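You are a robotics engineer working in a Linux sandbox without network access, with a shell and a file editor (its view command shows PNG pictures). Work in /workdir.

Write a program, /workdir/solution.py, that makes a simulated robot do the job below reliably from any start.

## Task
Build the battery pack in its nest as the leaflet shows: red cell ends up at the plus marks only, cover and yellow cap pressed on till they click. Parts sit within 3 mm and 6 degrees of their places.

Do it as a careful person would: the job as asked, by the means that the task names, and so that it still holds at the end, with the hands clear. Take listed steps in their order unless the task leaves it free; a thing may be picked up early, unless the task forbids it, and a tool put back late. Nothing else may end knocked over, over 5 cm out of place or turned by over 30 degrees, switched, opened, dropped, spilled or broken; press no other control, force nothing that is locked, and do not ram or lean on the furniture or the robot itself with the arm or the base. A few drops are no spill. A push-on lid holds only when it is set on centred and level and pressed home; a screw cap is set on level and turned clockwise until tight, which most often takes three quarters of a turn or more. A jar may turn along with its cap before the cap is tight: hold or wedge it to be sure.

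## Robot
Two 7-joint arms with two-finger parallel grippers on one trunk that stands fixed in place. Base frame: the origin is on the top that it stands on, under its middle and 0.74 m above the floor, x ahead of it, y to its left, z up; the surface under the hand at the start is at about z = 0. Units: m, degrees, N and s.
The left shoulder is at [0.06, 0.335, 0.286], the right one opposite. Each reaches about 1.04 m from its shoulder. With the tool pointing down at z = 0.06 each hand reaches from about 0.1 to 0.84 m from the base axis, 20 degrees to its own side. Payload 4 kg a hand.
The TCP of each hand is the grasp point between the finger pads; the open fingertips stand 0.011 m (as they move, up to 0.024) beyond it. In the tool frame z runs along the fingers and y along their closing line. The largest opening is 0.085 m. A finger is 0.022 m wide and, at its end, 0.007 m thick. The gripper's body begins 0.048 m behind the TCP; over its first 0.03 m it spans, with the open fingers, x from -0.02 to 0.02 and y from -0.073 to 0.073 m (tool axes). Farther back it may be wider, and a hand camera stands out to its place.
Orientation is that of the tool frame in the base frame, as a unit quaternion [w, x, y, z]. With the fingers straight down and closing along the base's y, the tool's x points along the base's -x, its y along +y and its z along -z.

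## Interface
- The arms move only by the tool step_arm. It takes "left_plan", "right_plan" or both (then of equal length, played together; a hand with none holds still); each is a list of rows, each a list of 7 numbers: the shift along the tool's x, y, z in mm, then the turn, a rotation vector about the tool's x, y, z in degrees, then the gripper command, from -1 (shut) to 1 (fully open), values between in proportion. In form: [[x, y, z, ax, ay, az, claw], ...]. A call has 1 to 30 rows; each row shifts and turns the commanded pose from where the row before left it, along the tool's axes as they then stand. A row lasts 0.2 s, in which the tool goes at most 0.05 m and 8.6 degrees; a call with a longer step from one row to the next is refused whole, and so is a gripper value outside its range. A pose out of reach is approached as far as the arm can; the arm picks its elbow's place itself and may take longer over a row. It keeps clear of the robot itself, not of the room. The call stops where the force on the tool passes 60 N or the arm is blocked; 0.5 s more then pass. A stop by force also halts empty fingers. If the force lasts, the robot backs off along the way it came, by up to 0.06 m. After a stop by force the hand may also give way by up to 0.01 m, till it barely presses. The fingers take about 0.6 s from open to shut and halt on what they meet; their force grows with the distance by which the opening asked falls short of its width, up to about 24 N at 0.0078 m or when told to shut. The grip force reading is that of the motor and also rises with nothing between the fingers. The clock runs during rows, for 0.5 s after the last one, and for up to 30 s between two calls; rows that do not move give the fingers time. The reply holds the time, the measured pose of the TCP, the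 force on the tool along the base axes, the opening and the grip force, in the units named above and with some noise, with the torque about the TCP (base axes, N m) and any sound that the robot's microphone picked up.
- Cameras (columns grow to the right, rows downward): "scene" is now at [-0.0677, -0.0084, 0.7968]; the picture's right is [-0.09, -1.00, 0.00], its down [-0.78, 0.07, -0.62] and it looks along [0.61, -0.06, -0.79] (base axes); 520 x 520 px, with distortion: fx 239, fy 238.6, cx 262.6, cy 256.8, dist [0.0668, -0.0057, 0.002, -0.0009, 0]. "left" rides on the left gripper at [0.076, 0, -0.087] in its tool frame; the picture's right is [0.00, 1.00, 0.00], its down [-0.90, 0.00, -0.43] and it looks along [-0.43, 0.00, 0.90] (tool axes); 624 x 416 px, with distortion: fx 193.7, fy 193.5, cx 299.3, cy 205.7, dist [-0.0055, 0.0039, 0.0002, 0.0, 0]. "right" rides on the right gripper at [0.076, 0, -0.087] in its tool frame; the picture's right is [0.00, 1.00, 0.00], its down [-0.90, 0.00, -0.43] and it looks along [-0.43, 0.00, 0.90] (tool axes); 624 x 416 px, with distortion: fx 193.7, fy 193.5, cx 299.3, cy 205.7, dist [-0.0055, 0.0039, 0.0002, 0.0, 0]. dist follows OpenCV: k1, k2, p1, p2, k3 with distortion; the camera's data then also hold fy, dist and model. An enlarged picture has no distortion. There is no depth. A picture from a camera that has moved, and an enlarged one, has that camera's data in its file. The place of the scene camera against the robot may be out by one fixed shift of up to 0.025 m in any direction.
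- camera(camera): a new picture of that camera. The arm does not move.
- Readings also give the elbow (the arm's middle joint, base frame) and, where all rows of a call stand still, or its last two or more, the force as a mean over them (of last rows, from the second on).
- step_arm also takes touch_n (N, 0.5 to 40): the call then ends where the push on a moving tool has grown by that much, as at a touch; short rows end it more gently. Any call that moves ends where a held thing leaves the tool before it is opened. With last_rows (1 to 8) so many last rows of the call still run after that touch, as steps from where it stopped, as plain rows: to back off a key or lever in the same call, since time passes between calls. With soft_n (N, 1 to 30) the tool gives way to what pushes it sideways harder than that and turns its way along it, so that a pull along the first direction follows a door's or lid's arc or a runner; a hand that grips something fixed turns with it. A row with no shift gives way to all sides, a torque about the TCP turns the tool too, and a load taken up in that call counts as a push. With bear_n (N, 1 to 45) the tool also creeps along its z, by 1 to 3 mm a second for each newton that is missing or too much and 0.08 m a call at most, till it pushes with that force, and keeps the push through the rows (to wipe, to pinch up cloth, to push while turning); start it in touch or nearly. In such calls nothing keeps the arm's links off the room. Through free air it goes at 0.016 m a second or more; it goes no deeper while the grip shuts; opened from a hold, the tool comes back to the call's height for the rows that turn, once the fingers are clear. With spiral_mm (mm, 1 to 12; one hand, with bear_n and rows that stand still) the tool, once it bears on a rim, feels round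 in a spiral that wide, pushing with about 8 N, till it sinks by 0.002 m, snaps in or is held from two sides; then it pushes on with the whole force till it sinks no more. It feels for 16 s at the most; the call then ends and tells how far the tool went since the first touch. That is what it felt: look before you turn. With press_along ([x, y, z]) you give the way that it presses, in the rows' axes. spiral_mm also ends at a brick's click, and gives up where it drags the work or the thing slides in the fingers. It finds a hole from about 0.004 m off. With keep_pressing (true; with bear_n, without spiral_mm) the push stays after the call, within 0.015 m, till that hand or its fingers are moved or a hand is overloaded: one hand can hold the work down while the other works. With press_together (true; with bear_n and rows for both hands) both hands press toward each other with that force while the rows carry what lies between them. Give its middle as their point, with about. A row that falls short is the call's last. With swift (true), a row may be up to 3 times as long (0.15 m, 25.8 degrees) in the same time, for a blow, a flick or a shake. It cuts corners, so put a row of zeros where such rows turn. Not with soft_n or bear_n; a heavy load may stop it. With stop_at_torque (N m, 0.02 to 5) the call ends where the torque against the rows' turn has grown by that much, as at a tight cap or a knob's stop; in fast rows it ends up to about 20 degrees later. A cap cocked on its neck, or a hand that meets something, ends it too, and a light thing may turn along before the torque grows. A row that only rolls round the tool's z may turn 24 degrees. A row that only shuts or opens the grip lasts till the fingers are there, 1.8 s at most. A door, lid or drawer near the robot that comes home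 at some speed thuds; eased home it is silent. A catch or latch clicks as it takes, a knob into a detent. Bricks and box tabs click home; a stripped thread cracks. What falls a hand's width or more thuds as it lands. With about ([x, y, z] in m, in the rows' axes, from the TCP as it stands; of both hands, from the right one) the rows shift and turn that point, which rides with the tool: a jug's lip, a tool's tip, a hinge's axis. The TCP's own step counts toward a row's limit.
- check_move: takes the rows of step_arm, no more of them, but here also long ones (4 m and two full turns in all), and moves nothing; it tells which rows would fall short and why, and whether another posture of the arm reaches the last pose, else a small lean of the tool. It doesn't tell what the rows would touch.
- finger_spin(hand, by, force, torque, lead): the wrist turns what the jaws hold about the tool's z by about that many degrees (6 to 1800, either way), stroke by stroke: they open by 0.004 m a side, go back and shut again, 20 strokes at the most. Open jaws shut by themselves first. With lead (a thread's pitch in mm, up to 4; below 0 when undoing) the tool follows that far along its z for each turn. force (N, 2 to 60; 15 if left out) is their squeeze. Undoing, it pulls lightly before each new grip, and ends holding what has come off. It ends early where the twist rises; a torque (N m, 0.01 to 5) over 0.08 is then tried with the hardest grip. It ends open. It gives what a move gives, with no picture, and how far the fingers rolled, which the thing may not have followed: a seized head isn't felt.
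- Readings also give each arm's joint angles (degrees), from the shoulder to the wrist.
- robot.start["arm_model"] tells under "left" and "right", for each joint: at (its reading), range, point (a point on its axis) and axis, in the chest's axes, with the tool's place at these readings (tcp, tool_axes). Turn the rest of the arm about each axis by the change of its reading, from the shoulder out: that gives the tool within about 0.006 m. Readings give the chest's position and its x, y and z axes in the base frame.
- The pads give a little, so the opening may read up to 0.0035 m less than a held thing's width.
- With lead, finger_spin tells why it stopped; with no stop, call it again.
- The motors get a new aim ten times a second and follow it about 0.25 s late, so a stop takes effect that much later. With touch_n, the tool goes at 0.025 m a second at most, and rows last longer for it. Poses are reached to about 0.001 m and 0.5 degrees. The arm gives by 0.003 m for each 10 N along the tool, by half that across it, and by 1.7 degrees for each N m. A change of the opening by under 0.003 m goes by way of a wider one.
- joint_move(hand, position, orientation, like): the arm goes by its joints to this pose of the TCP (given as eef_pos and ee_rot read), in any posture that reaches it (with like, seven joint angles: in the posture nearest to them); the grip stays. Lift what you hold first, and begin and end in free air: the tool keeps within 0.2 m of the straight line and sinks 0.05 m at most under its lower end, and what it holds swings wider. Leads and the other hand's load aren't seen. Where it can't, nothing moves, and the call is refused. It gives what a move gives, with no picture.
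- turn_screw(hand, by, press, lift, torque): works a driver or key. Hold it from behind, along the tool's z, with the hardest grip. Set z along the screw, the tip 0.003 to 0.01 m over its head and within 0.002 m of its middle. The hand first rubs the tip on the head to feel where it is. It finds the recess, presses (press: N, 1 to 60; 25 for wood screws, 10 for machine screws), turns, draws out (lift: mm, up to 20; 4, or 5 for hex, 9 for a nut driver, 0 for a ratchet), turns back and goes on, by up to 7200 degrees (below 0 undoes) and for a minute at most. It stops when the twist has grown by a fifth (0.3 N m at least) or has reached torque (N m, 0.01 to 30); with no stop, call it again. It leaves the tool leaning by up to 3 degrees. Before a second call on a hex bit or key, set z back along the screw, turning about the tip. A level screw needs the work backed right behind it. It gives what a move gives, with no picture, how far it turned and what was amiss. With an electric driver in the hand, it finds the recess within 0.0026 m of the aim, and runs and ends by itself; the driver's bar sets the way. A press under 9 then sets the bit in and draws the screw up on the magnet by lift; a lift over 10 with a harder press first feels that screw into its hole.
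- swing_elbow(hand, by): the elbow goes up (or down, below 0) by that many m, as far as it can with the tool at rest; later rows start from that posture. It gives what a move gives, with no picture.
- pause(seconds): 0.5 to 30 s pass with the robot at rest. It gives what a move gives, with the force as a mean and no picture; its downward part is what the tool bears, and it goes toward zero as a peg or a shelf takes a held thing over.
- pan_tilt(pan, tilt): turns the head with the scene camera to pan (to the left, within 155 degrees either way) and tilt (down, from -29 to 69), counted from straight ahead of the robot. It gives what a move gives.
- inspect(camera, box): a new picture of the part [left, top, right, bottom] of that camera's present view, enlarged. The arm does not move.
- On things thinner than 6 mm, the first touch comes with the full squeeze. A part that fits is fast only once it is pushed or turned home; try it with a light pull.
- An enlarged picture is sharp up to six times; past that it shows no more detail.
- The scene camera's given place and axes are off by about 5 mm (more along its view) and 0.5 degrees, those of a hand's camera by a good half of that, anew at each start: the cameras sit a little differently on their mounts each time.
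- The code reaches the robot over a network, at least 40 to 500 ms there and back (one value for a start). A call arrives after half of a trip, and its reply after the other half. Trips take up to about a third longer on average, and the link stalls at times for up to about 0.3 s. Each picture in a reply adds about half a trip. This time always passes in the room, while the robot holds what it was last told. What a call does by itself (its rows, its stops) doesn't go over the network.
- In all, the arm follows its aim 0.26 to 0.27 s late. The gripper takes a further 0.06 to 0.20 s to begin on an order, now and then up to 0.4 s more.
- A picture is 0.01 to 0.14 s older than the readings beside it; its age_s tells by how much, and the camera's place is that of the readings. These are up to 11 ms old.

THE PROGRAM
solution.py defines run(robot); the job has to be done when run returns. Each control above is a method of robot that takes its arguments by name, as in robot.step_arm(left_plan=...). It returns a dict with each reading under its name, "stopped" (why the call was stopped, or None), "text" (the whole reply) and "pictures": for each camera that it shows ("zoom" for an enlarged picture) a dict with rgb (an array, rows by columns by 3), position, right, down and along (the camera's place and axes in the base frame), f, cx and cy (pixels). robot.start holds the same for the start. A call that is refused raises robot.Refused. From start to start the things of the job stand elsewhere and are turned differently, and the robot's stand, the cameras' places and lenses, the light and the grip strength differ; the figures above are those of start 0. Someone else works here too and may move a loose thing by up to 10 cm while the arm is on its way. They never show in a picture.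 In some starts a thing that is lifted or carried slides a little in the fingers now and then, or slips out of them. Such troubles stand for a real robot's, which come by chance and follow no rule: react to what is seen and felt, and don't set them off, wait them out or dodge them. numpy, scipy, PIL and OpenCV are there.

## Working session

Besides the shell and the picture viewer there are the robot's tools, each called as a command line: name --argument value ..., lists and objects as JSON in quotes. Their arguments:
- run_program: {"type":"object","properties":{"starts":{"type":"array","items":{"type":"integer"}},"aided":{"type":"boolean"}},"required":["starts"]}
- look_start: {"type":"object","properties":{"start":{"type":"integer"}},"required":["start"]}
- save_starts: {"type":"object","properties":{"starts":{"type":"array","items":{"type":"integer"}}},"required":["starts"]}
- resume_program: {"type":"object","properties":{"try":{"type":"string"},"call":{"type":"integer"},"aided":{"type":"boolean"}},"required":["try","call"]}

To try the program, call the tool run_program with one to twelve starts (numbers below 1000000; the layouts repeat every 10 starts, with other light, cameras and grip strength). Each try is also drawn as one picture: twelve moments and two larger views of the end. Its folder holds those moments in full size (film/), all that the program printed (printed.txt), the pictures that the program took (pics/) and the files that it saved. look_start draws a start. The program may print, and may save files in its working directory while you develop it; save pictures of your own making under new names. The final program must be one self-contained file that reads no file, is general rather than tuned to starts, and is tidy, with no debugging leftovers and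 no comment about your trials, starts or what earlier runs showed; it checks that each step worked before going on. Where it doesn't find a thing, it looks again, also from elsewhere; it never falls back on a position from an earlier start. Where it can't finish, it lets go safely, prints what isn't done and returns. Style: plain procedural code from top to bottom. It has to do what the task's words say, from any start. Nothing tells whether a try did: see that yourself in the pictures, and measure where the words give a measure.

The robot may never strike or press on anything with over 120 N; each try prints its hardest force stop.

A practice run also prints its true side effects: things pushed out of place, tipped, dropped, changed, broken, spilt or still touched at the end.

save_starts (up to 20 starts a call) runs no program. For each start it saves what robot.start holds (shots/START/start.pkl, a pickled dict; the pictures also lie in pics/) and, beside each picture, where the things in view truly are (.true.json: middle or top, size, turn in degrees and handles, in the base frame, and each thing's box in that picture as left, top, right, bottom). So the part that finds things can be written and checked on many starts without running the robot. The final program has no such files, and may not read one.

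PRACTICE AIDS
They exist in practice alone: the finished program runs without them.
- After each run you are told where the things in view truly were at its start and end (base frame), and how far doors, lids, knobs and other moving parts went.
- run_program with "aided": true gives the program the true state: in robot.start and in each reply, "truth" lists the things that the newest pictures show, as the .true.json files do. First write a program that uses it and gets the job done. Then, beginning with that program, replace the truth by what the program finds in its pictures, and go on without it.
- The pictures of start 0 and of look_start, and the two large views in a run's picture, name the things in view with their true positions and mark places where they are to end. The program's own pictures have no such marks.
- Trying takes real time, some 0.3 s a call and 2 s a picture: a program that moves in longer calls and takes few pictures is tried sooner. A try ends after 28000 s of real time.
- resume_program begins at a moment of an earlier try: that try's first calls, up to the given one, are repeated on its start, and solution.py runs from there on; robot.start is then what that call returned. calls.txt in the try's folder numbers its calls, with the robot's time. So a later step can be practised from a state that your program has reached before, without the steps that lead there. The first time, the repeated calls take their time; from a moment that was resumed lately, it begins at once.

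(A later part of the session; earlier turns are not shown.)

run_program --starts '[95,96,97,98,99,100,101,102,103,104,105,106]'

```text
start 95: the program ran to its end; ended at 628 s after 356 calls; force stops 0; side effects: none; picture: runs/035_start95/film.png
truly, at the start (base frame, m): pack shell middle [0.375, -0.123, 0.012], turned 98.0 degrees; pack cell middle [0.462, -0.116, 0.039], turned 90.0 degrees; pack cell middle [0.462, -0.2, 0.039], turned 90.0 degrees; pack cell middle [0.462, -0.158, 0.039], turned 90.0 degrees; pack cell middle [0.462, -0.242, 0.039], turned 90.0 degrees; pack cell middle [0.462, -0.284, 0.039], turned 90.0 degrees; pack cell middle [0.508, -0.158, 0.039], turned 90.0 degrees; pack cell middle [0.508, -0.116, 0.039], turned 90.0 degrees; pack cell middle [0.508, -0.2, 0.039], turned 90.0 degrees; pack cell middle [0.508, -0.242, 0.039], turned 90.0 degrees; pack cell middle [0.508, -0.284, 0.039], turned 90.0 degrees; cell frame middle [0.326, -0.31, 0.008], turned 77.0 degrees; narrow bus plate middle [0.558, 0.243, 0.012], turned 97.0 degrees; wide bus plate middle [0.552, 0.295, 0.012], turned 97.0 degrees; wide bus plate middle [0.544, 0.355, 0.012], turned 97.0 degrees; protection board middle [0.367, 0.228, 0.011], turned 77.0 degrees
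truly, at the end (base frame, m): pack shell middle [0.425, 0.051, 0.02], turned 90.0 degrees; pack cell middle [0.413, 0.007, 0.043], turned 45.0 degrees; pack cell middle [0.413, 0.05, 0.043], turned 90.0 degrees; pack cell middle [0.438, 0.029, 0.043], turned 45.0 degrees; pack cell middle [0.438, 0.072, 0.043], turned 90.0 degrees; pack cell middle [0.413, 0.094, 0.043], turned 90.0 degrees; pack cell middle [0.438, 0.008, 0.043], turned 90.0 degrees; pack cell middle [0.413, 0.029, 0.043], turned 45.0 degrees; pack cell middle [0.413, 0.072, 0.043], turned 90.0 degrees; pack cell middle [0.438, 0.051, 0.043], turned 91.0 degrees; pack cell middle [0.438, 0.093, 0.043], turned 102.0 degrees; cell frame middle [0.426, 0.051, 0.074], turned 90.0 degrees; narrow bus plate middle [0.425, 0.009, 0.085], turned 90.0 degrees; wide bus plate middle [0.426, 0.039, 0.085], turned 90.0 degrees; wide bus plate middle [0.425, 0.082, 0.085], turned 90.0 degrees; protection board middle [0.426, 0.051, 0.092], turned 90.0 degrees

start 96: the program ran to its end; ended at 669 s after 368 calls; force stops 0; side effects: none; picture: runs/035_start96/film.png
truly, at the start (base frame, m): pack shell middle [0.38, -0.096, 0.012], turned 90.0 degrees; pack cell middle [0.462, -0.116, 0.039], turned 90.0 degrees; pack cell middle [0.462, -0.2, 0.039], turned 90.0 degrees; pack cell middle [0.462, -0.158, 0.039], turned 90.0 degrees; pack cell middle [0.462, -0.242, 0.039], turned 90.0 degrees; pack cell middle [0.462, -0.284, 0.039], turned 90.0 degrees; pack cell middle [0.508, -0.158, 0.039], turned 90.0 degrees; pack cell middle [0.508, -0.116, 0.039], turned 90.0 degrees; pack cell middle [0.508, -0.2, 0.039], turned 90.0 degrees; pack cell middle [0.508, -0.242, 0.039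], turned 90.0 degrees; pack cell middle [0.508, -0.284, 0.039], turned 90.0 degrees; cell frame middle [0.367, -0.31, 0.008], turned 90.0 degrees; narrow bus plate middle [0.483, 0.256, 0.012], turned 78.0 degrees; wide bus plate middle [0.494, 0.307, 0.012], turned 78.0 degrees; wide bus plate middle [0.506, 0.367, 0.012], turned 78.0 degrees; protection board middle [0.365, 0.255, 0.011], turned 93.0 degrees
truly, at the end (base frame, m): pack shell middle [0.426, 0.05, 0.02], turned 90.0 degrees; pack cell middle [0.413, 0.008, 0.043], turned 45.0 degrees; pack cell middle [0.413, 0.05, 0.043], turned 90.0 degrees; pack cell middle [0.438, 0.029, 0.043], turned 45.0 degrees; pack cell middle [0.438, 0.072, 0.043], turned 90.0 degrees; pack cell middle [0.413, 0.094, 0.043], turned 90.0 degrees; pack cell middle [0.438, 0.007, 0.043], turned 90.0 degrees; pack cell middle [0.413, 0.029, 0.043], turned 44.0 degrees; pack cell middle [0.413, 0.071, 0.043], turned 90.0 degrees; pack cell middle [0.438, 0.05, 0.043], turned 90.0 degrees; pack cell middle [0.438, 0.093, 0.043], turned 90.0 degrees; cell frame middle [0.425, 0.05, 0.074], turned 90.0 degrees; narrow bus plate middle [0.425, 0.007, 0.085], turned 90.0 degrees; wide bus plate middle [0.426, 0.04, 0.085], turned 90.0 degrees; wide bus plate middle [0.425, 0.083, 0.085], turned 90.0 degrees; protection board middle [0.426, 0.051, 0.092], turned 90.0 degrees

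start 97: the program ran to its end; ended at 843 s after 426 calls; force stops 0; side effects: none; picture: runs/035_start97/film.png
truly, at the start (base frame, m): pack shell middle [0.348, -0.064, 0.012], turned 114.0 degrees; pack cell middle [0.462, -0.116, 0.039], turned 90.0 degrees; pack cell middle [0.462, -0.2, 0.039], turned 90.0 degrees; pack cell middle [0.462, -0.158, 0.039], turned 90.0 degrees; pack cell middle [0.462, -0.242, 0.039], turned 90.0 degrees; pack cell middle [0.462, -0.284, 0.039], turned 90.0 degrees; pack cell middle [0.508, -0.158, 0.039], turned 90.0 degrees; pack cell middle [0.508, -0.116, 0.039], turned 90.0 degrees; pack cell middle [0.508, -0.2, 0.039], turned 90.0 degrees; pack cell middle [0.508, -0.242, 0.039], turned 90.0 degrees; pack cell middle [0.508, -0.284, 0.039], turned 90.0 degrees; cell frame middle [0.289, -0.313, 0.008], turned 79.0 degrees; narrow bus plate middle [0.461, 0.246, 0.012], turned 87.0 degrees; wide bus plate middle [0.463, 0.298, 0.012], turned 87.0 degrees; wide bus plate middle [0.466, 0.359, 0.012], turned 87.0 degrees; protection board middle [0.328, 0.158, 0.011], turned 97.0 degrees
truly, at the end (base frame, m): pack shell middle [0.425, 0.05, 0.02], turned 90.0 degrees; pack cell middle [0.413, 0.007, 0.043], turned 45.0 degrees; pack cell middle [0.437, 0.029, 0.043], turned 45.0 degrees; pack cell middle [0.437, 0.008, 0.043], turned 90.0 degrees; pack cell middle [0.413, 0.029, 0.043], turned 45.0 degrees; pack cell middle [0.412, 0.072, 0.043], turned 91.0 degrees; cell frame middle [0.425, 0.05, 0.074], turned 90.0 degrees; narrow bus plate middle [0.425, 0.007, 0.085], turned 90.0 degrees; wide bus plate middle [0.425, 0.04, 0.085], turned 90.0 degrees; wide bus plate middle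 [0.425, 0.083, 0.085], turned 90.0 degrees; protection board middle [0.425, 0.05, 0.092], turned 90.0 degrees; latch spring middle [0.425, 0.093, 0.089], turned -14.0 degrees; release key middle [0.425, 0.092, 0.096], turned 90.0 degrees; pack cover middle [0.425, 0.05, 0.067], turned 90.0 degrees; terminal cap middle [0.425, 0.024, 0.105], turned 90.0 degrees; leaflet middle [0.176, -0.004, 0.133], turned 88.0 degrees
frame: stopped in row 14 (right hand): the held thing left the tool; the commanded pose is now the measured one
frame: the frame could not be lifted
narrow plate: the narrow plate could not be lifted
other wide plate: the other wide plate could not be lifted

start 98: the program ran to its end; ended at 622 s after 356 calls; force stops 0; side effects: none; picture: runs/035_start98/film.png
truly, at the start (base frame, m): pack shell middle [0.384, -0.244, 0.012], turned 74.0 degrees; pack cell middle [0.462, -0.216, 0.039], turned 90.0 degrees; pack cell middle [0.462, -0.3, 0.039], turned 90.0 degrees; pack cell middle [0.462, -0.258, 0.039], turned 90.0 degrees; pack cell middle [0.462, -0.342, 0.039], turned 90.0 degrees; pack cell middle [0.462, -0.384, 0.039], turned 90.0 degrees; pack cell middle [0.508, -0.258, 0.039], turned 90.0 degrees; pack cell middle [0.508, -0.216, 0.039], turned 90.0 degrees; pack cell middle [0.508, -0.3, 0.039], turned 90.0 degrees; pack cell middle [0.508, -0.342, 0.039], turned 90.0 degrees; pack cell middle [0.508, -0.384, 0.039], turned 90.0 degrees; cell frame middle [0.275, -0.351, 0.008], turned 72.0 degrees; narrow bus plate middle [0.562, 0.07, 0.012], turned 113.0 degrees; wide bus plate middle [0.542, 0.118, 0.012], turned 113.0 degrees; wide bus plate middle [0.518, 0.174, 0.012], turned 113.0 degrees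; protection board middle [0.365, 0.099, 0.011], turned 83.0 degrees
truly, at the end (base frame, m): pack shell middle [0.426, -0.05, 0.02], turned 90.0 degrees; pack cell middle [0.413, -0.093, 0.043], turned 90.0 degrees; pack cell middle [0.413, -0.05, 0.043], turned 90.0 degrees; pack cell middle [0.438, -0.072, 0.043], turned 90.0 degrees; pack cell middle [0.438, -0.029, 0.043], turned 90.0 degrees; pack cell middle [0.413, -0.007, 0.043], turned 90.0 degrees; pack cell middle [0.438, -0.093, 0.043], turned 90.0 degrees; pack cell middle [0.413, -0.071, 0.043], turned 91.0 degrees; pack cell middle [0.413, -0.028, 0.043], turned 90.0 degrees; pack cell middle [0.438, -0.05, 0.043], turned 90.0 degrees; pack cell middle [0.438, -0.007, 0.043], turned 90.0 degrees; cell frame middle [0.426, -0.05, 0.074], turned 90.0 degrees; narrow bus plate middle [0.427, -0.092, 0.085], turned 90.0 degrees; wide bus plate middle [0.426, -0.061, 0.085], turned 90.0 degrees; wide bus plate middle [0.426, -0.018, 0.085], turned 90.0 degrees; protection board middle [0.426, -0.05, 0.092], turned 90.0 degrees

start 99: the program ran to its end; ended at 737 s after 380 calls; force stops 0; side effects: none; picture: runs/035_start99/film.png
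truly, at the start (base frame, m): pack shell middle [0.328, -0.332, 0.012], turned 105.0 degrees; pack cell middle [0.462, -0.316, 0.039], turned 90.0 degrees; pack cell middle [0.462, -0.4, 0.039], turned 90.0 degrees; pack cell middle [0.462, -0.358, 0.039], turned 90.0 degrees; pack cell middle [0.462, -0.442, 0.039], turned 90.0 degrees; pack cell middle [0.462, -0.484, 0.039], turned 90.0 degrees; pack cell middle [0.508, -0.358, 0.039], turned 90.0 degrees; pack cell middle [0.508, -0.316, 0.039], turned 90.0 degrees; pack cell middle [0.508, -0.4, 0.039], turned 90.0 degrees; pack cell middle [0.508, -0.442, 0.039], turned 90.0 degrees; pack cell middle [0.508, -0.484, 0.039], turned 90.0 degrees; cell frame middle [0.336, -0.5, 0.008], turned 59.0 degrees; narrow bus plate middle [0.504, -0.004, 0.012], turned 85.0 degrees; wide bus plate middle [0.508, 0.048, 0.012], turned 85.0 degrees; wide bus plate middle [0.513, 0.108, 0.012], turned 85.0 degrees; protection board middle [0.374, 0.059, 0.011], turned 76.0 degrees
truly, at the end (base frame, m): pack shell middle [0.425, -0.15, 0.02], turned 90.0 degrees; pack cell middle [0.413, -0.193, 0.043], turned 90.0 degrees; pack cell middle [0.413, -0.15, 0.043], turned 90.0 degrees; pack cell middle [0.438, -0.172, 0.043], turned 90.0 degrees; pack cell middle [0.438, -0.129, 0.043], turned 90.0 degrees; pack cell middle [0.413, -0.108, 0.043], turned 90.0 degrees; pack cell middle [0.438, -0.194, 0.043], turned 90.0 degrees; pack cell middle [0.413, -0.172, 0.043], turned 90.0 degrees; pack cell middle [0.413, -0.129, 0.043], turned 103.0 degrees; pack cell middle [0.437, -0.15, 0.043], turned 80.0 degrees; pack cell middle [0.438, -0.107, 0.043], turned 90.0 degrees; cell frame middle [0.425, -0.15, 0.074],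 turned 90.0 degrees; narrow bus plate middle [0.426, -0.193, 0.085], turned 90.0 degrees; wide bus plate middle [0.425, -0.161, 0.085], turned 90.0 degrees; wide bus plate middle [0.425, -0.118, 0.085], turned 90.0 degrees; protection board middle [0.426, -0.151, 0.092], turned 90.0 degrees
shell: stopped in row 9 (right hand): the held thing left the tool; the commanded pose is now the measured one

start 100: the program ran to its end; ended at 674 s after 344 calls; force stops 0; side effects: none; picture: runs/035_start100/film.png
truly, at the start (base frame, m): pack shell middle [0.387, -0.227, 0.012], turned 84.0 degrees; pack cell middle [0.462, -0.216, 0.039], turned 90.0 degrees; pack cell middle [0.462, -0.3, 0.039], turned 90.0 degrees; pack cell middle [0.462, -0.258, 0.039], turned 90.0 degrees; pack cell middle [0.462, -0.342, 0.039], turned 90.0 degrees; pack cell middle [0.462, -0.384, 0.039], turned 90.0 degrees; pack cell middle [0.508, -0.258, 0.039], turned 90.0 degrees; pack cell middle [0.508, -0.216, 0.039], turned 90.0 degrees; pack cell middle [0.508, -0.3, 0.039], turned 90.0 degrees; pack cell middle [0.508, -0.342, 0.039], turned 90.0 degrees; pack cell middle [0.508, -0.384, 0.039], turned 90.0 degrees; cell frame middle [0.355, -0.433, 0.008], turned 55.0 degrees; narrow bus plate middle [0.524, 0.086, 0.012], turned 86.0 degrees; wide bus plate middle [0.528, 0.138, 0.012], turned 86.0 degrees; wide bus plate middle [0.532, 0.198, 0.012], turned 86.0 degrees; protection board middle [0.4, 0.163, 0.011], turned 76.0 degrees
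truly, at the end (base frame, m): pack shell middle [0.425, -0.049, 0.02], turned 90.0 degrees; pack cell middle [0.413, -0.093, 0.043], turned 90.0 degrees; pack cell middle [0.413, -0.049, 0.043], turned 90.0 degrees; pack cell middle [0.438, -0.071, 0.043], turned 90.0 degrees; pack cell middle [0.438, -0.028, 0.043], turned 90.0 degrees; pack cell middle [0.413, -0.006, 0.043], turned 90.0 degrees; pack cell middle [0.438, -0.092, 0.043], turned 89.0 degrees; pack cell middle [0.412, -0.071, 0.043], turned 90.0 degrees; pack cell middle [0.412, -0.028, 0.043], turned 90.0 degrees; pack cell middle [0.438, -0.049, 0.043], turned 90.0 degrees; pack cell middle [0.437, -0.007, 0.043], turned 90.0 degrees; cell frame middle [0.425, -0.049, 0.074], turned 90.0 degrees; narrow bus plate middle [0.426, -0.092, 0.085], turned 90.0 degrees; wide bus plate middle [0.425, -0.06, 0.085], turned 90.0 degrees; wide bus plate middle [0.425, -0.017, 0.085], turned 90.0 degrees; protection board middle [0.425, -0.05, 0.092], turned 90.0 degrees

start 101: the program ran to its end; ended at 933 s after 461 calls; force stops 0; side effects: none; picture: runs/035_start101/film.png
truly, at the start (base frame, m): pack shell middle [0.389, -0.217, 0.012], turned 107.0 degrees; pack cell middle [0.462, -0.216, 0.039], turned 90.0 degrees; pack cell middle [0.462, -0.3, 0.039], turned 90.0 degrees; pack cell middle [0.462, -0.258, 0.039], turned 90.0 degrees; pack cell middle [0.462, -0.342, 0.039], turned 90.0 degrees; pack cell middle [0.462, -0.384, 0.039], turned 90.0 degrees; pack cell middle [0.508, -0.258, 0.039], turned 90.0 degrees; pack cell middle [0.508, -0.216, 0.039], turned 90.0 degrees; pack cell middle [0.508, -0.3, 0.039], turned 90.0 degrees; pack cell middle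 [0.508, -0.342, 0.039], turned 90.0 degrees; pack cell middle [0.508, -0.384, 0.039], turned 90.0 degrees; cell frame middle [0.284, -0.275, 0.008], turned 93.0 degrees; narrow bus plate middle [0.562, 0.078, 0.012], turned 91.0 degrees; wide bus plate middle [0.561, 0.13, 0.012], turned 91.0 degrees; wide bus plate middle [0.56, 0.191, 0.012], turned 91.0 degrees; protection board middle [0.404, 0.148, 0.011], turned 65.0 degrees
truly, at the end (base frame, m): pack shell middle [0.425, -0.05, 0.02], turned 90.0 degrees; pack cell middle [0.413, -0.093, 0.043], turned 90.0 degrees; pack cell middle [0.412, -0.05, 0.043], turned 90.0 degrees; pack cell middle [0.438, -0.071, 0.043], turned 90.0 degrees; pack cell middle [0.438, -0.028, 0.043], turned 89.0 degrees; pack cell middle [0.412, -0.007, 0.043], turned -153.0 degrees; pack cell middle [0.438, -0.093, 0.043], turned 91.0 degrees; pack cell middle [0.413, -0.072, 0.043], turned 90.0 degrees; pack cell middle [0.413, -0.029, 0.043], turned 90.0 degrees; pack cell middle [0.438, -0.05, 0.043], turned 90.0 degrees; pack cell middle [0.437, -0.007, 0.043], turned 102.0 degrees; cell frame middle [0.425, -0.05, 0.074], turned 90.0 degrees; narrow bus plate middle [0.425, -0.092, 0.085], turned 89.0 degrees; wide bus plate middle [0.425, -0.061, 0.085], turned 89.0 degrees; wide bus plate middle [0.426, -0.018, 0.085], turned 90.0 degrees; protection board middle [0.425, -0.05, 0.092], turned 90.0 degrees
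cell 5: stopped in row 6 (right hand): the held thing left the tool; the commanded pose is now the measured one
wide plate: the wide plate could not be lifted

start 102: the program ran to its end; ended at 658 s after 359 calls; force stops 0; side effects: none; picture: runs/035_start102/film.png
truly, at the start (base frame, m): pack shell middle [0.382, -0.235, 0.012], turned 107.0 degrees; pack cell middle [0.462, -0.216, 0.039], turned 90.0 degrees; pack cell middle [0.462, -0.3, 0.039], turned 90.0 degrees; pack cell middle [0.462, -0.258, 0.039], turned 90.0 degrees; pack cell middle [0.462, -0.342, 0.039], turned 90.0 degrees; pack cell middle [0.462, -0.384, 0.039], turned 90.0 degrees; pack cell middle [0.508, -0.258, 0.039], turned 90.0 degrees; pack cell middle [0.508, -0.216, 0.039], turned 90.0 degrees; pack cell middle [0.508, -0.3, 0.039], turned 90.0 degrees; pack cell middle [0.508, -0.342, 0.039], turned 90.0 degrees; pack cell middle [0.508, -0.384, 0.039], turned 90.0 degrees; cell frame middle [0.336, -0.385, 0.008], turned 101.0 degrees; narrow bus plate middle [0.472, 0.159, 0.012], turned 72.0 degrees; wide bus plate middle [0.489, 0.208, 0.012], turned 72.0 degrees; wide bus plate middle [0.508, 0.266, 0.012], turned 72.0 degrees; protection board middle [0.362, 0.177, 0.011], turned 90.0 degrees
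truly, at the end (base frame, m): pack shell middle [0.426, -0.049, 0.02], turned 90.0 degrees; pack cell middle [0.413, -0.092, 0.043], turned 90.0 degrees; pack cell middle [0.413, -0.049, 0.043], turned 90.0 degrees; pack cell middle [0.438, -0.071, 0.043], turned 90.0 degrees; pack cell middle [0.438, -0.028, 0.043], turned 90.0 degrees; pack cell middle [0.413, -0.006, 0.043], turned 90.0 degrees; pack cell middle [0.438, -0.093, 0.043], turned 90.0 degrees; pack cell middle [0.413, -0.071, 0.043], turned 90.0 degrees; pack cell middle [0.413, -0.028, 0.043], turned 90.0 degrees; pack cell middle [0.438, -0.049, 0.043], turned 90.0 degrees; pack cell middle [0.438, -0.007, 0.043], turned 90.0 degrees; cell frame middle [0.426, -0.049, 0.074], turned 90.0 degrees; narrow bus plate middle [0.426, -0.093, 0.085], turned 89.0 degrees; wide bus plate middle [0.426, -0.06, 0.085], turned 90.0 degrees; wide bus plate middle [0.426, -0.017, 0.085], turned 90.0 degrees; protection board middle [0.426, -0.05, 0.092], turned 90.0 degrees

start 103: the program ran to its end; ended at 596 s after 346 calls; force stops 0; side effects: none; picture: runs/035_start103/film.png
truly, at the start (base frame, m): pack shell middle [0.35, -0.228, 0.012], turned 101.0 degrees; pack cell middle [0.462, -0.216, 0.039], turned 90.0 degrees; pack cell middle [0.462, -0.3, 0.039], turned 90.0 degrees; pack cell middle [0.462, -0.258, 0.039], turned 90.0 degrees; pack cell middle [0.462, -0.342, 0.039], turned 90.0 degrees; pack cell middle [0.462, -0.384, 0.039], turned 90.0 degrees; pack cell middle [0.508, -0.258, 0.039], turned 90.0 degrees; pack cell middle [0.508, -0.216, 0.039], turned 90.0 degrees; pack cell middle [0.508, -0.3, 0.039], turned 90.0 degrees; pack cell middle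 [0.508, -0.342, 0.039], turned 90.0 degrees; pack cell middle [0.508, -0.384, 0.039], turned 90.0 degrees; cell frame middle [0.327, -0.415, 0.008], turned 122.0 degrees; narrow bus plate middle [0.56, 0.082, 0.012], turned 98.0 degrees; wide bus plate middle [0.552, 0.133, 0.012], turned 98.0 degrees; wide bus plate middle [0.543, 0.193, 0.012], turned 98.0 degrees; protection board middle [0.37, 0.169, 0.011], turned 79.0 degrees
truly, at the end (base frame, m): pack shell middle [0.425, -0.05, 0.02], turned 90.0 degrees; pack cell middle [0.412, -0.093, 0.043], turned 90.0 degrees; pack cell middle [0.412, -0.049, 0.043], turned 89.0 degrees; pack cell middle [0.438, -0.071, 0.043], turned 90.0 degrees; pack cell middle [0.438, -0.028, 0.043], turned 90.0 degrees; pack cell middle [0.413, -0.007, 0.043], turned 90.0 degrees; pack cell middle [0.438, -0.093, 0.043], turned 90.0 degrees; pack cell middle [0.413, -0.072, 0.043], turned 90.0 degrees; pack cell middle [0.413, -0.028, 0.043], turned 89.0 degrees; pack cell middle [0.438, -0.05, 0.043], turned 90.0 degrees; pack cell middle [0.438, -0.007, 0.043], turned 90.0 degrees; cell frame middle [0.425, -0.05, 0.074], turned 90.0 degrees; narrow bus plate middle [0.426, -0.093, 0.085], turned 90.0 degrees; wide bus plate middle [0.425, -0.06, 0.085], turned 90.0 degrees; wide bus plate middle [0.425, -0.017, 0.085], turned 90.0 degrees; protection board middle [0.425, -0.05, 0.092], turned 91.0 degrees

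start 104: the program ran to its end; ended at 701 s after 385 calls; force stops 0; side effects: none; picture: runs/035_start104/film.png
truly, at the start (base frame, m): pack shell middle [0.386, -0.237, 0.012], turned 83.0 degrees; pack cell middle [0.462, -0.216, 0.039], turned 90.0 degrees; pack cell middle [0.462, -0.3, 0.039], turned 90.0 degrees; pack cell middle [0.462, -0.258, 0.039], turned 90.0 degrees; pack cell middle [0.462, -0.342, 0.039], turned 90.0 degrees; pack cell middle [0.462, -0.384, 0.039], turned 90.0 degrees; pack cell middle [0.508, -0.258, 0.039], turned 90.0 degrees; pack cell middle [0.508, -0.216, 0.039], turned 90.0 degrees; pack cell middle [0.508, -0.3, 0.039], turned 90.0 degrees; pack cell middle [0.508, -0.342, 0.039], turned 90.0 degrees; pack cell middle [0.508, -0.384, 0.039], turned 90.0 degrees; cell frame middle [0.252, -0.367, 0.008], turned 93.0 degrees; narrow bus plate middle [0.55, 0.006, 0.012], turned 91.0 degrees; wide bus plate middle [0.549, 0.058, 0.012], turned 91.0 degrees; wide bus plate middle [0.549, 0.119, 0.012], turned 91.0 degrees; protection board middle [0.408, 0.138, 0.011], turned 86.0 degrees
truly, at the end (base frame, m): pack shell middle [0.426, -0.05, 0.02], turned 90.0 degrees; pack cell middle [0.413, -0.093, 0.043], turned 90.0 degrees; pack cell middle [0.413, -0.049, 0.043], turned 90.0 degrees; pack cell middle [0.438, -0.071, 0.043], turned 90.0 degrees; pack cell middle [0.438, -0.028, 0.043], turned 100.0 degrees; pack cell middle [0.413, -0.006, 0.043], turned 89.0 degrees; pack cell middle [0.438, -0.093, 0.043], turned 89.0 degrees; pack cell middle [0.413, -0.071, 0.043], turned 89.0 degrees; pack cell middle [0.413, -0.029, 0.043], turned 99.0 degrees; pack cell middle [0.438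, -0.05, 0.043], turned 90.0 degrees; pack cell middle [0.438, -0.007, 0.043], turned 89.0 degrees; narrow bus plate middle [0.425, -0.093, 0.085], turned 90.0 degrees; wide bus plate middle [0.426, -0.061, 0.085], turned 90.0 degrees; wide bus plate middle [0.426, -0.018, 0.085], turned 90.0 degrees; protection board middle [0.425, -0.05, 0.092], turned 90.0 degrees; latch spring middle [0.426, -0.007, 0.089], turned 2.0 degrees
cell 8: the cell 8 could not be lifted
cell 4: the cell 4 could not be lifted

start 105: the program ran to its end; ended at 979 s after 469 calls; force stops 0; side effects: none; picture: runs/035_start105/film.png
truly, at the start (base frame, m): pack shell middle [0.375, -0.123, 0.012], turned 98.0 degrees; pack cell middle [0.462, -0.116, 0.039], turned 90.0 degrees; pack cell middle [0.462, -0.2, 0.039], turned 90.0 degrees; pack cell middle [0.462, -0.158, 0.039], turned 90.0 degrees; pack cell middle [0.462, -0.242, 0.039], turned 90.0 degrees; pack cell middle [0.462, -0.284, 0.039], turned 90.0 degrees; pack cell middle [0.508, -0.158, 0.039], turned 90.0 degrees; pack cell middle [0.508, -0.116, 0.039], turned 90.0 degrees; pack cell middle [0.508, -0.2, 0.039], turned 90.0 degrees; pack cell middle [0.508, -0.242, 0.039], turned 90.0 degrees; pack cell middle [0.508, -0.284, 0.039], turned 90.0 degrees; cell frame middle [0.326, -0.31, 0.008], turned 77.0 degrees; narrow bus plate middle [0.558, 0.243, 0.012], turned 97.0 degrees; wide bus plate middle [0.552, 0.295, 0.012], turned 97.0 degrees; wide bus plate middle [0.544, 0.355, 0.012], turned 97.0 degrees; protection board middle [0.367, 0.228, 0.011], turned 77.0 degrees
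truly, at the end (base frame, m): pack shell middle [0.426, 0.051, 0.02], turned 90.0 degrees; pack cell middle [0.413, 0.007, 0.043], turned 58.0 degrees; pack cell middle [0.414, 0.051, 0.043], turned 100.0 degrees; pack cell middle [0.438, 0.029, 0.043], turned 170.0 degrees; pack cell middle [0.438, 0.072, 0.043], turned 90.0 degrees; pack cell middle [0.413, 0.094, 0.043], turned 90.0 degrees; pack cell middle [0.438, 0.008, 0.043], turned 90.0 degrees; pack cell middle [0.413, 0.029, 0.043], turned 46.0 degrees; pack cell middle [0.413, 0.072, 0.043], turned 90.0 degrees; pack cell middle [0.438, 0.051, 0.043], turned 90.0 degrees; pack cell middle [0.438, 0.094, 0.043], turned 91.0 degrees; cell frame middle [0.426, 0.051, 0.074], turned 90.0 degrees; narrow bus plate middle [0.426, 0.008, 0.085], turned 90.0 degrees; wide bus plate middle [0.426, 0.04, 0.085], turned 90.0 degrees; wide bus plate middle [0.426, 0.082, 0.085], turned 90.0 degrees; protection board middle [0.426, 0.05, 0.092], turned 90.0 degrees
cell 2: stopped in row 11 (right hand): the held thing left the tool; the commanded pose is now the measured one
wide plate: stopped in row 9 (left hand): the held thing left the tool; the commanded pose is now the measured one

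start 106: the program ran to its end; ended at 618 s after 344 calls; force stops 0; side effects: none; picture: runs/035_start106/film.png
truly, at the start (base frame, m): pack shell middle [0.38, -0.096, 0.012], turned 90.0 degrees; pack cell middle [0.462, -0.116, 0.039], turned 90.0 degrees; pack cell middle [0.462, -0.2, 0.039], turned 90.0 degrees; pack cell middle [0.462, -0.158, 0.039], turned 90.0 degrees; pack cell middle [0.462, -0.242, 0.039], turned 90.0 degrees; pack cell middle [0.462, -0.284, 0.039], turned 90.0 degrees; pack cell middle [0.508, -0.158, 0.039], turned 90.0 degrees; pack cell middle [0.508, -0.116, 0.039], turned 90.0 degrees; pack cell middle [0.508, -0.2, 0.039], turned 90.0 degrees; pack cell middle [0.508, -0.242, 0.039], turned 90.0 degrees; pack cell middle [0.508, -0.284, 0.039], turned 90.0 degrees; cell frame middle [0.367, -0.31, 0.008], turned 90.0 degrees; narrow bus plate middle [0.483, 0.256, 0.012], turned 78.0 degrees; wide bus plate middle [0.494, 0.307, 0.012], turned 78.0 degrees; wide bus plate middle [0.506, 0.367, 0.012], turned 78.0 degrees; protection board middle [0.365, 0.255, 0.011], turned 93.0 degrees
truly, at the end (base frame, m): pack shell middle [0.425, 0.051, 0.02], turned 90.0 degrees; pack cell middle [0.413, 0.008, 0.043], turned 45.0 degrees; pack cell middle [0.413, 0.05, 0.043], turned 90.0 degrees; pack cell middle [0.438, 0.029, 0.043], turned 45.0 degrees; pack cell middle [0.438, 0.072, 0.043], turned 90.0 degrees; pack cell middle [0.413, 0.094, 0.043], turned 90.0 degrees; pack cell middle [0.438, 0.008, 0.043], turned 90.0 degrees; pack cell middle [0.413, 0.029, 0.043], turned 45.0 degrees; pack cell middle [0.413, 0.072, 0.043], turned 90.0 degrees; pack cell middle [0.438, 0.051,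 0.043], turned 90.0 degrees; pack cell middle [0.437, 0.093, 0.043], turned 90.0 degrees; cell frame middle [0.425, 0.051, 0.074], turned 90.0 degrees; narrow bus plate middle [0.426, 0.008, 0.085], turned 90.0 degrees; wide bus plate middle [0.426, 0.04, 0.085], turned 90.0 degrees; wide bus plate middle [0.426, 0.082, 0.085], turned 90.0 degrees; protection board middle [0.426, 0.05, 0.092], turned 90.0 degrees
```

```bash
cd /workdir && cp solution.py tmp/solution_035.py && rm -rf tmp/src_035 && cp -r src tmp/src_035 && cat tmp/ends.py && cat tmp/pol.py && for d in runs/035_start*; do echo "== $d"; cat $d/printed.txt | cut -c1-220; done; ls runs/035_start95 runs/035_start95/film
```

```text
import sys,glob,cv2,numpy as np
ims=[]
for d in sorted(glob.glob('runs/%s*'%sys.argv[1])):
    im=cv2.imread(d+'/film.png')[600:,660:1260].copy(); im=cv2.resize(im,(480,320),interpolation=cv2.INTER_AREA)
    cv2.putText(im,d[5:],(5,20),0,0.6,(0,0,255),2); ims.append(im)
while len(ims)%3: ims.append(ims[0]*0)
cv2.imwrite('tmp/m.png',np.vstack([np.hstack(ims[k:k+3]) for k in range(0,len(ims),3)]))
ims=[]
for d in sorted(glob.glob('runs/%s*'%sys.argv[1])):
    im=cv2.imread(sorted(glob.glob(d+'/pics/*zoom.png'),key=lambda f:int(f.split('/')[-1].split('_')[0]))[-1]); im=cv2.resize(im,(390,260),interpolation=cv2.INTER_AREA)
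    cv2.putText(im,d[5:],(5,20),0,0.6,(0,0,255),2); ims.append(im)
while len(ims)%4: ims.append(ims[0]*0)
cv2.imwrite('tmp/m2.png',np.vstack([np.hstack(ims[k:k+4]) for k in range(0,len(ims),4)]))
import sys,glob,json
exec(open('tmp/solution_032.py').read())
ims=[];ims2=[]
for d in sorted(glob.glob('runs/%s*'%sys.argv[1])):
    s=int(d.split('start')[1]); y={5:50,6:50,7:50,9:-150}.get(s%10,-50); nest=level(425.5,y,0,90); best={'frame':(0,),'spring':(0,)}
    for f in glob.glob(d+'/pics/*zoom.png'):
        j=json.load(open(f[:-3]+'json')); v=dict(eye=np.array(j['position'])*1000,axes=np.array([j[k] for k in ('right','down','along')]).T,f=j['f'],centre=np.array([j['cx'],j['cy']]),colours={})
        for kind,pose in (('frame',joined(nest,level(0,0,66,0))),('spring',joined(nest,level(43,0,83,0)))):
            c=project(v,middle_of(kind,pose))
            if np.linalg.norm(c-[312,208])>150 and kind=='frame' or np.linalg.norm(v['eye']-pose[0])>260: continue
            rgb=cv2.imread(f)[...,::-1]; v['image']=balanced(rgb,'x'); v['covered']=np.zeros(rgb.shape[:2],bool)
            if kind=='frame': v['solids']=[]; sc=likeness(v,MODELS[kind]['spots'],pose[0][None],pose[1][None])[0]; sc=sc>.15 and fit([v],kind,pose,(2,2,0,0,0,2))[1]
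            else: sc=coil_likeness(v,pose)*likeness(v,MODELS[kind]['spots'],pose[0][None],pose[1][None])[0]*(np.linalg.norm(c-np.array(rgb.shape[1::-1])/2)<120)
            if kind=='frame': sc*=(v['eye'][2]>0) and float(json.load(open(f[:-3]+'json')).get('f'))>0
            if kind=='spring' and abs(v['eye'][2]-215)>45: continue
            if sc>best[kind][0]: best[kind]=(sc,f)
    for kind,L in (('frame',ims),('spring',ims2)):
        im=cv2.resize(cv2.imread(best[kind][1]),(330,220) if kind=='frame' else (220,146),interpolation=cv2.INTER_AREA); cv2.putText(im,str(s),(5,20),0,0.6,(255,0,255),2); L.append(im)
while len(ims)%4: ims.append(ims[0]*0)
while len(ims2)%6: ims2.append(ims2[0]*0)
cv2.imwrite('tmp/m.png',np.vstack([np.hstack(ims[k:k+4]) for k in range(0,len(ims),4)]+[np.hstack(ims2[k:k+6]) for k in range(0,len(ims2),6)]))
== runs/035_start100
== runs/035_start101
cell 5: stopped in row 6 (right hand): the held thing left the tool; the commanded pose is now the measured one
wide plate: the wide plate could not be lifted
== runs/035_start102
== runs/035_start103
== runs/035_start104
cell 8: the cell 8 could not be lifted
cell 4: the cell 4 could not be lifted
== runs/035_start105
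cell 2: stopped in row 11 (right hand): the held thing left the tool; the commanded pose is now the measured one
wide plate: stopped in row 9 (left hand): the held thing left the tool; the commanded pose is now the measured one
== runs/035_start106
== runs/035_start95
== runs/035_start96
== runs/035_start97
frame: stopped in row 14 (right hand): the held thing left the tool; the commanded pose is now the measured one
frame: the frame could not be lifted
narrow plate: the narrow plate could not be lifted
other wide plate: the other wide plate could not be lifted
== runs/035_start98
== runs/035_start99
shell: stopped in row 9 (right hand): the held thing left the tool; the commanded pose is now the measured one
runs/035_start95:
calls.txt
film
film.png
pics
printed.txt
solution.py

runs/035_start95/film:
00_0s.png
01_30s.png
02_67s.png
03_93s.png
04_120s.png
05_158s.png
06_211s.png
07_262s.png
08_325s.png
09_406s.png
10_532s.png
11_628s.png
```

```bash
cd /workdir && python tmp/ends.py 035
```

```text
(no output)
```

View /workdir/tmp/m.png

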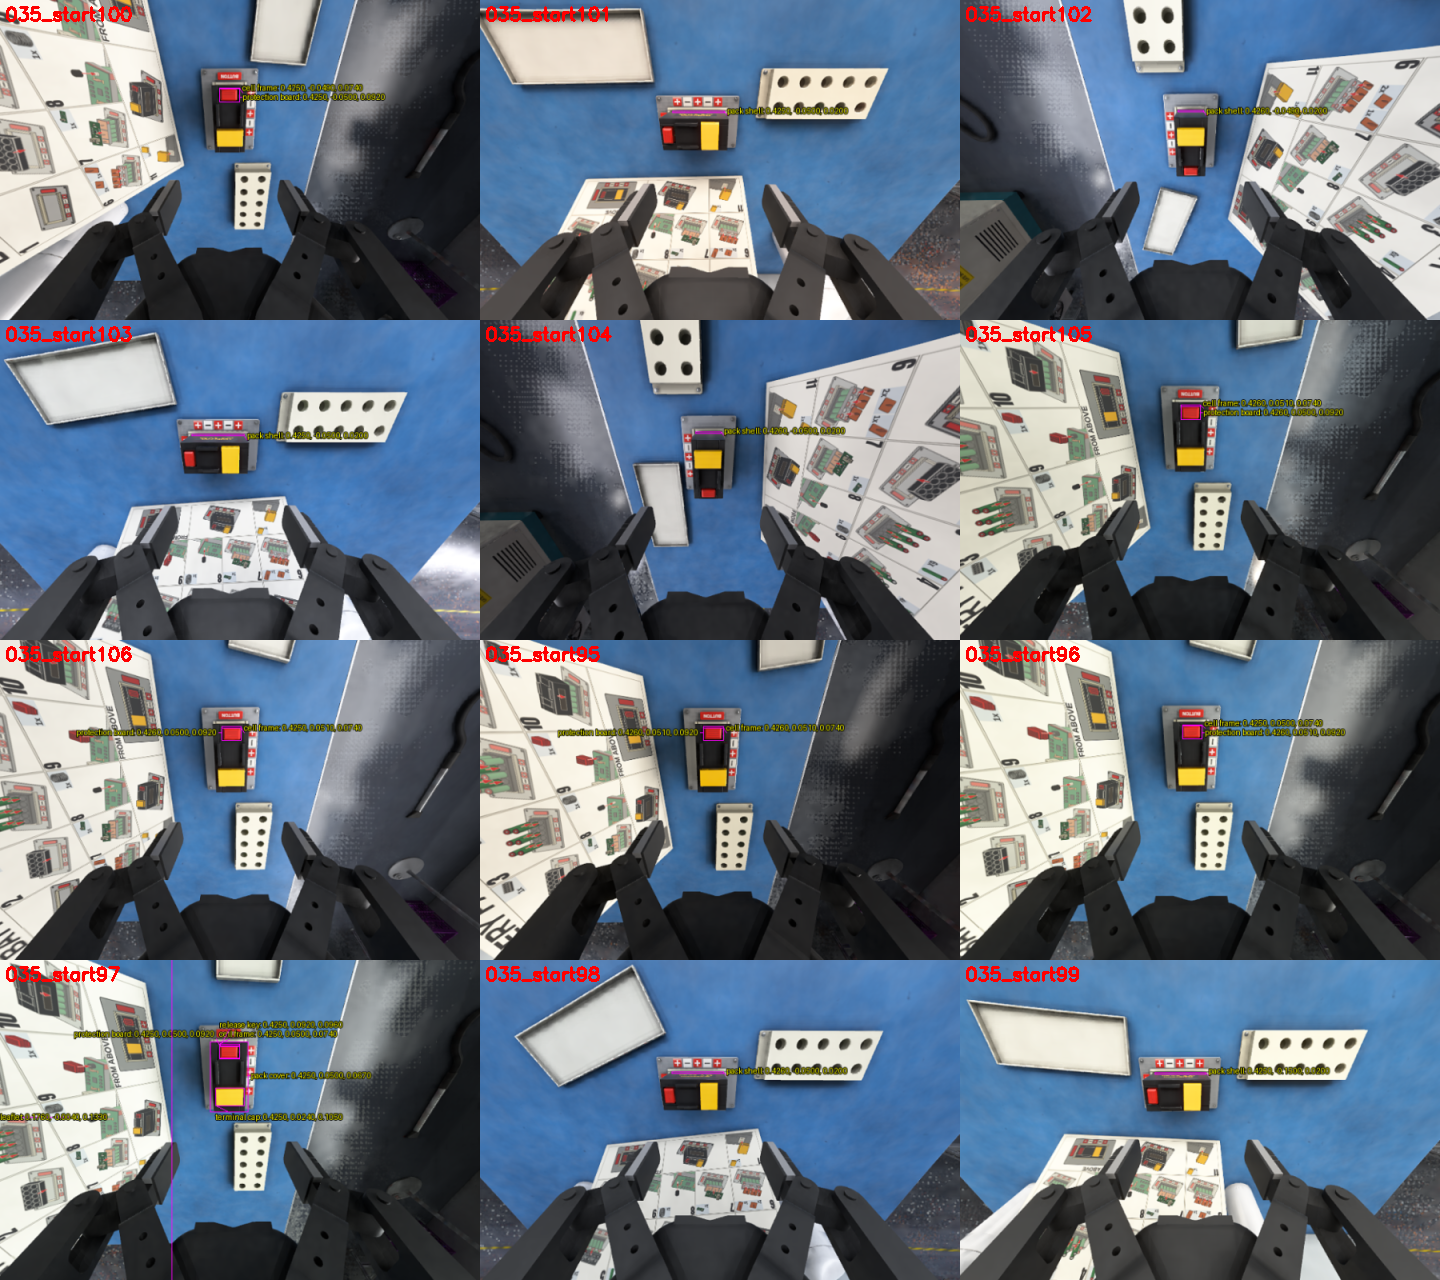

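View /workdir/tmp/m2.png

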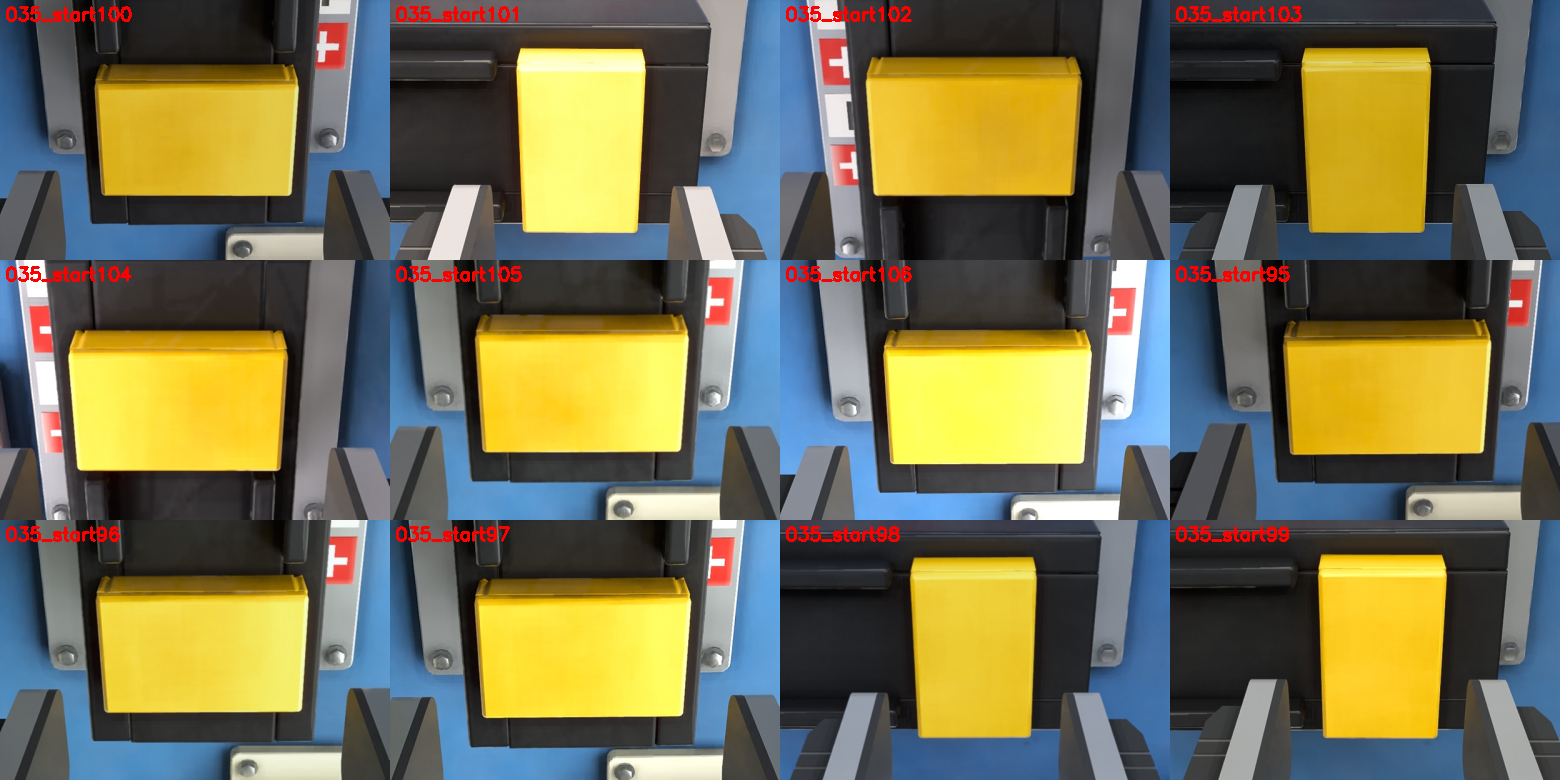

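```bash
cd /workdir && time python tmp/pol.py 035 && for d in runs/035_start*; do echo "$d $(grep -ci click $d/calls.txt)"; done; tail -15 runs/035_start95/calls.txt | cut -c1-250; grep -n -i "click" solution.py
```

```text
342 608.0 s inspect
343 610.3 s step_arm
344 611.5 s step_arm
345 612.7 s step_arm
346 614.4 s step_arm
347 615.8 s step_arm
348 617.2 s step_arm
349 618.6 s step_arm
350 620.2 s step_arm
351 621.4 s step_arm
352 622.8 s step_arm
353 624.6 s step_arm
354 624.7 s inspect
355 626.4 s step_arm
356 628.2 s step_arm
1071:PRESS_AT = {'cover': (10, 0, 70), 'cap': (0, 0, 12.3)}      # where a part that clicks is pressed
1428:def clicked():
1434:    """Push on in small steps until something clicks, or with this force at the most."""
1437:        if clicked() or force(hand)[2] > limit or move(robot, hand, [(p - depth * UP, R)], rest=3):
1452:    """Press on this spot with the tips of the shut fingers till it clicks."""
1569:            if kind in PRESS_AT and not clicked():
1571:                if not clicked():
1572:                    raise Trouble('the %s does not click' % name)Traceback (most recent call last):
  File "/workdir/tmp/pol.py", line 18, in <module>
    im=cv2.resize(cv2.imread(best[kind][1]),(330,220) if kind=='frame' else (220,146),interpolation=cv2.INTER_AREA); cv2.putText(im,str(s),(5,20),0,0.6,(255,0,255),2); L.append(im)
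                             ~~~~~~~~~~^^^
IndexError: tuple index out of range

real	0m20.552s
user	0m19.278s
sys	0m1.110s
```

View /workdir/tmp/m.png

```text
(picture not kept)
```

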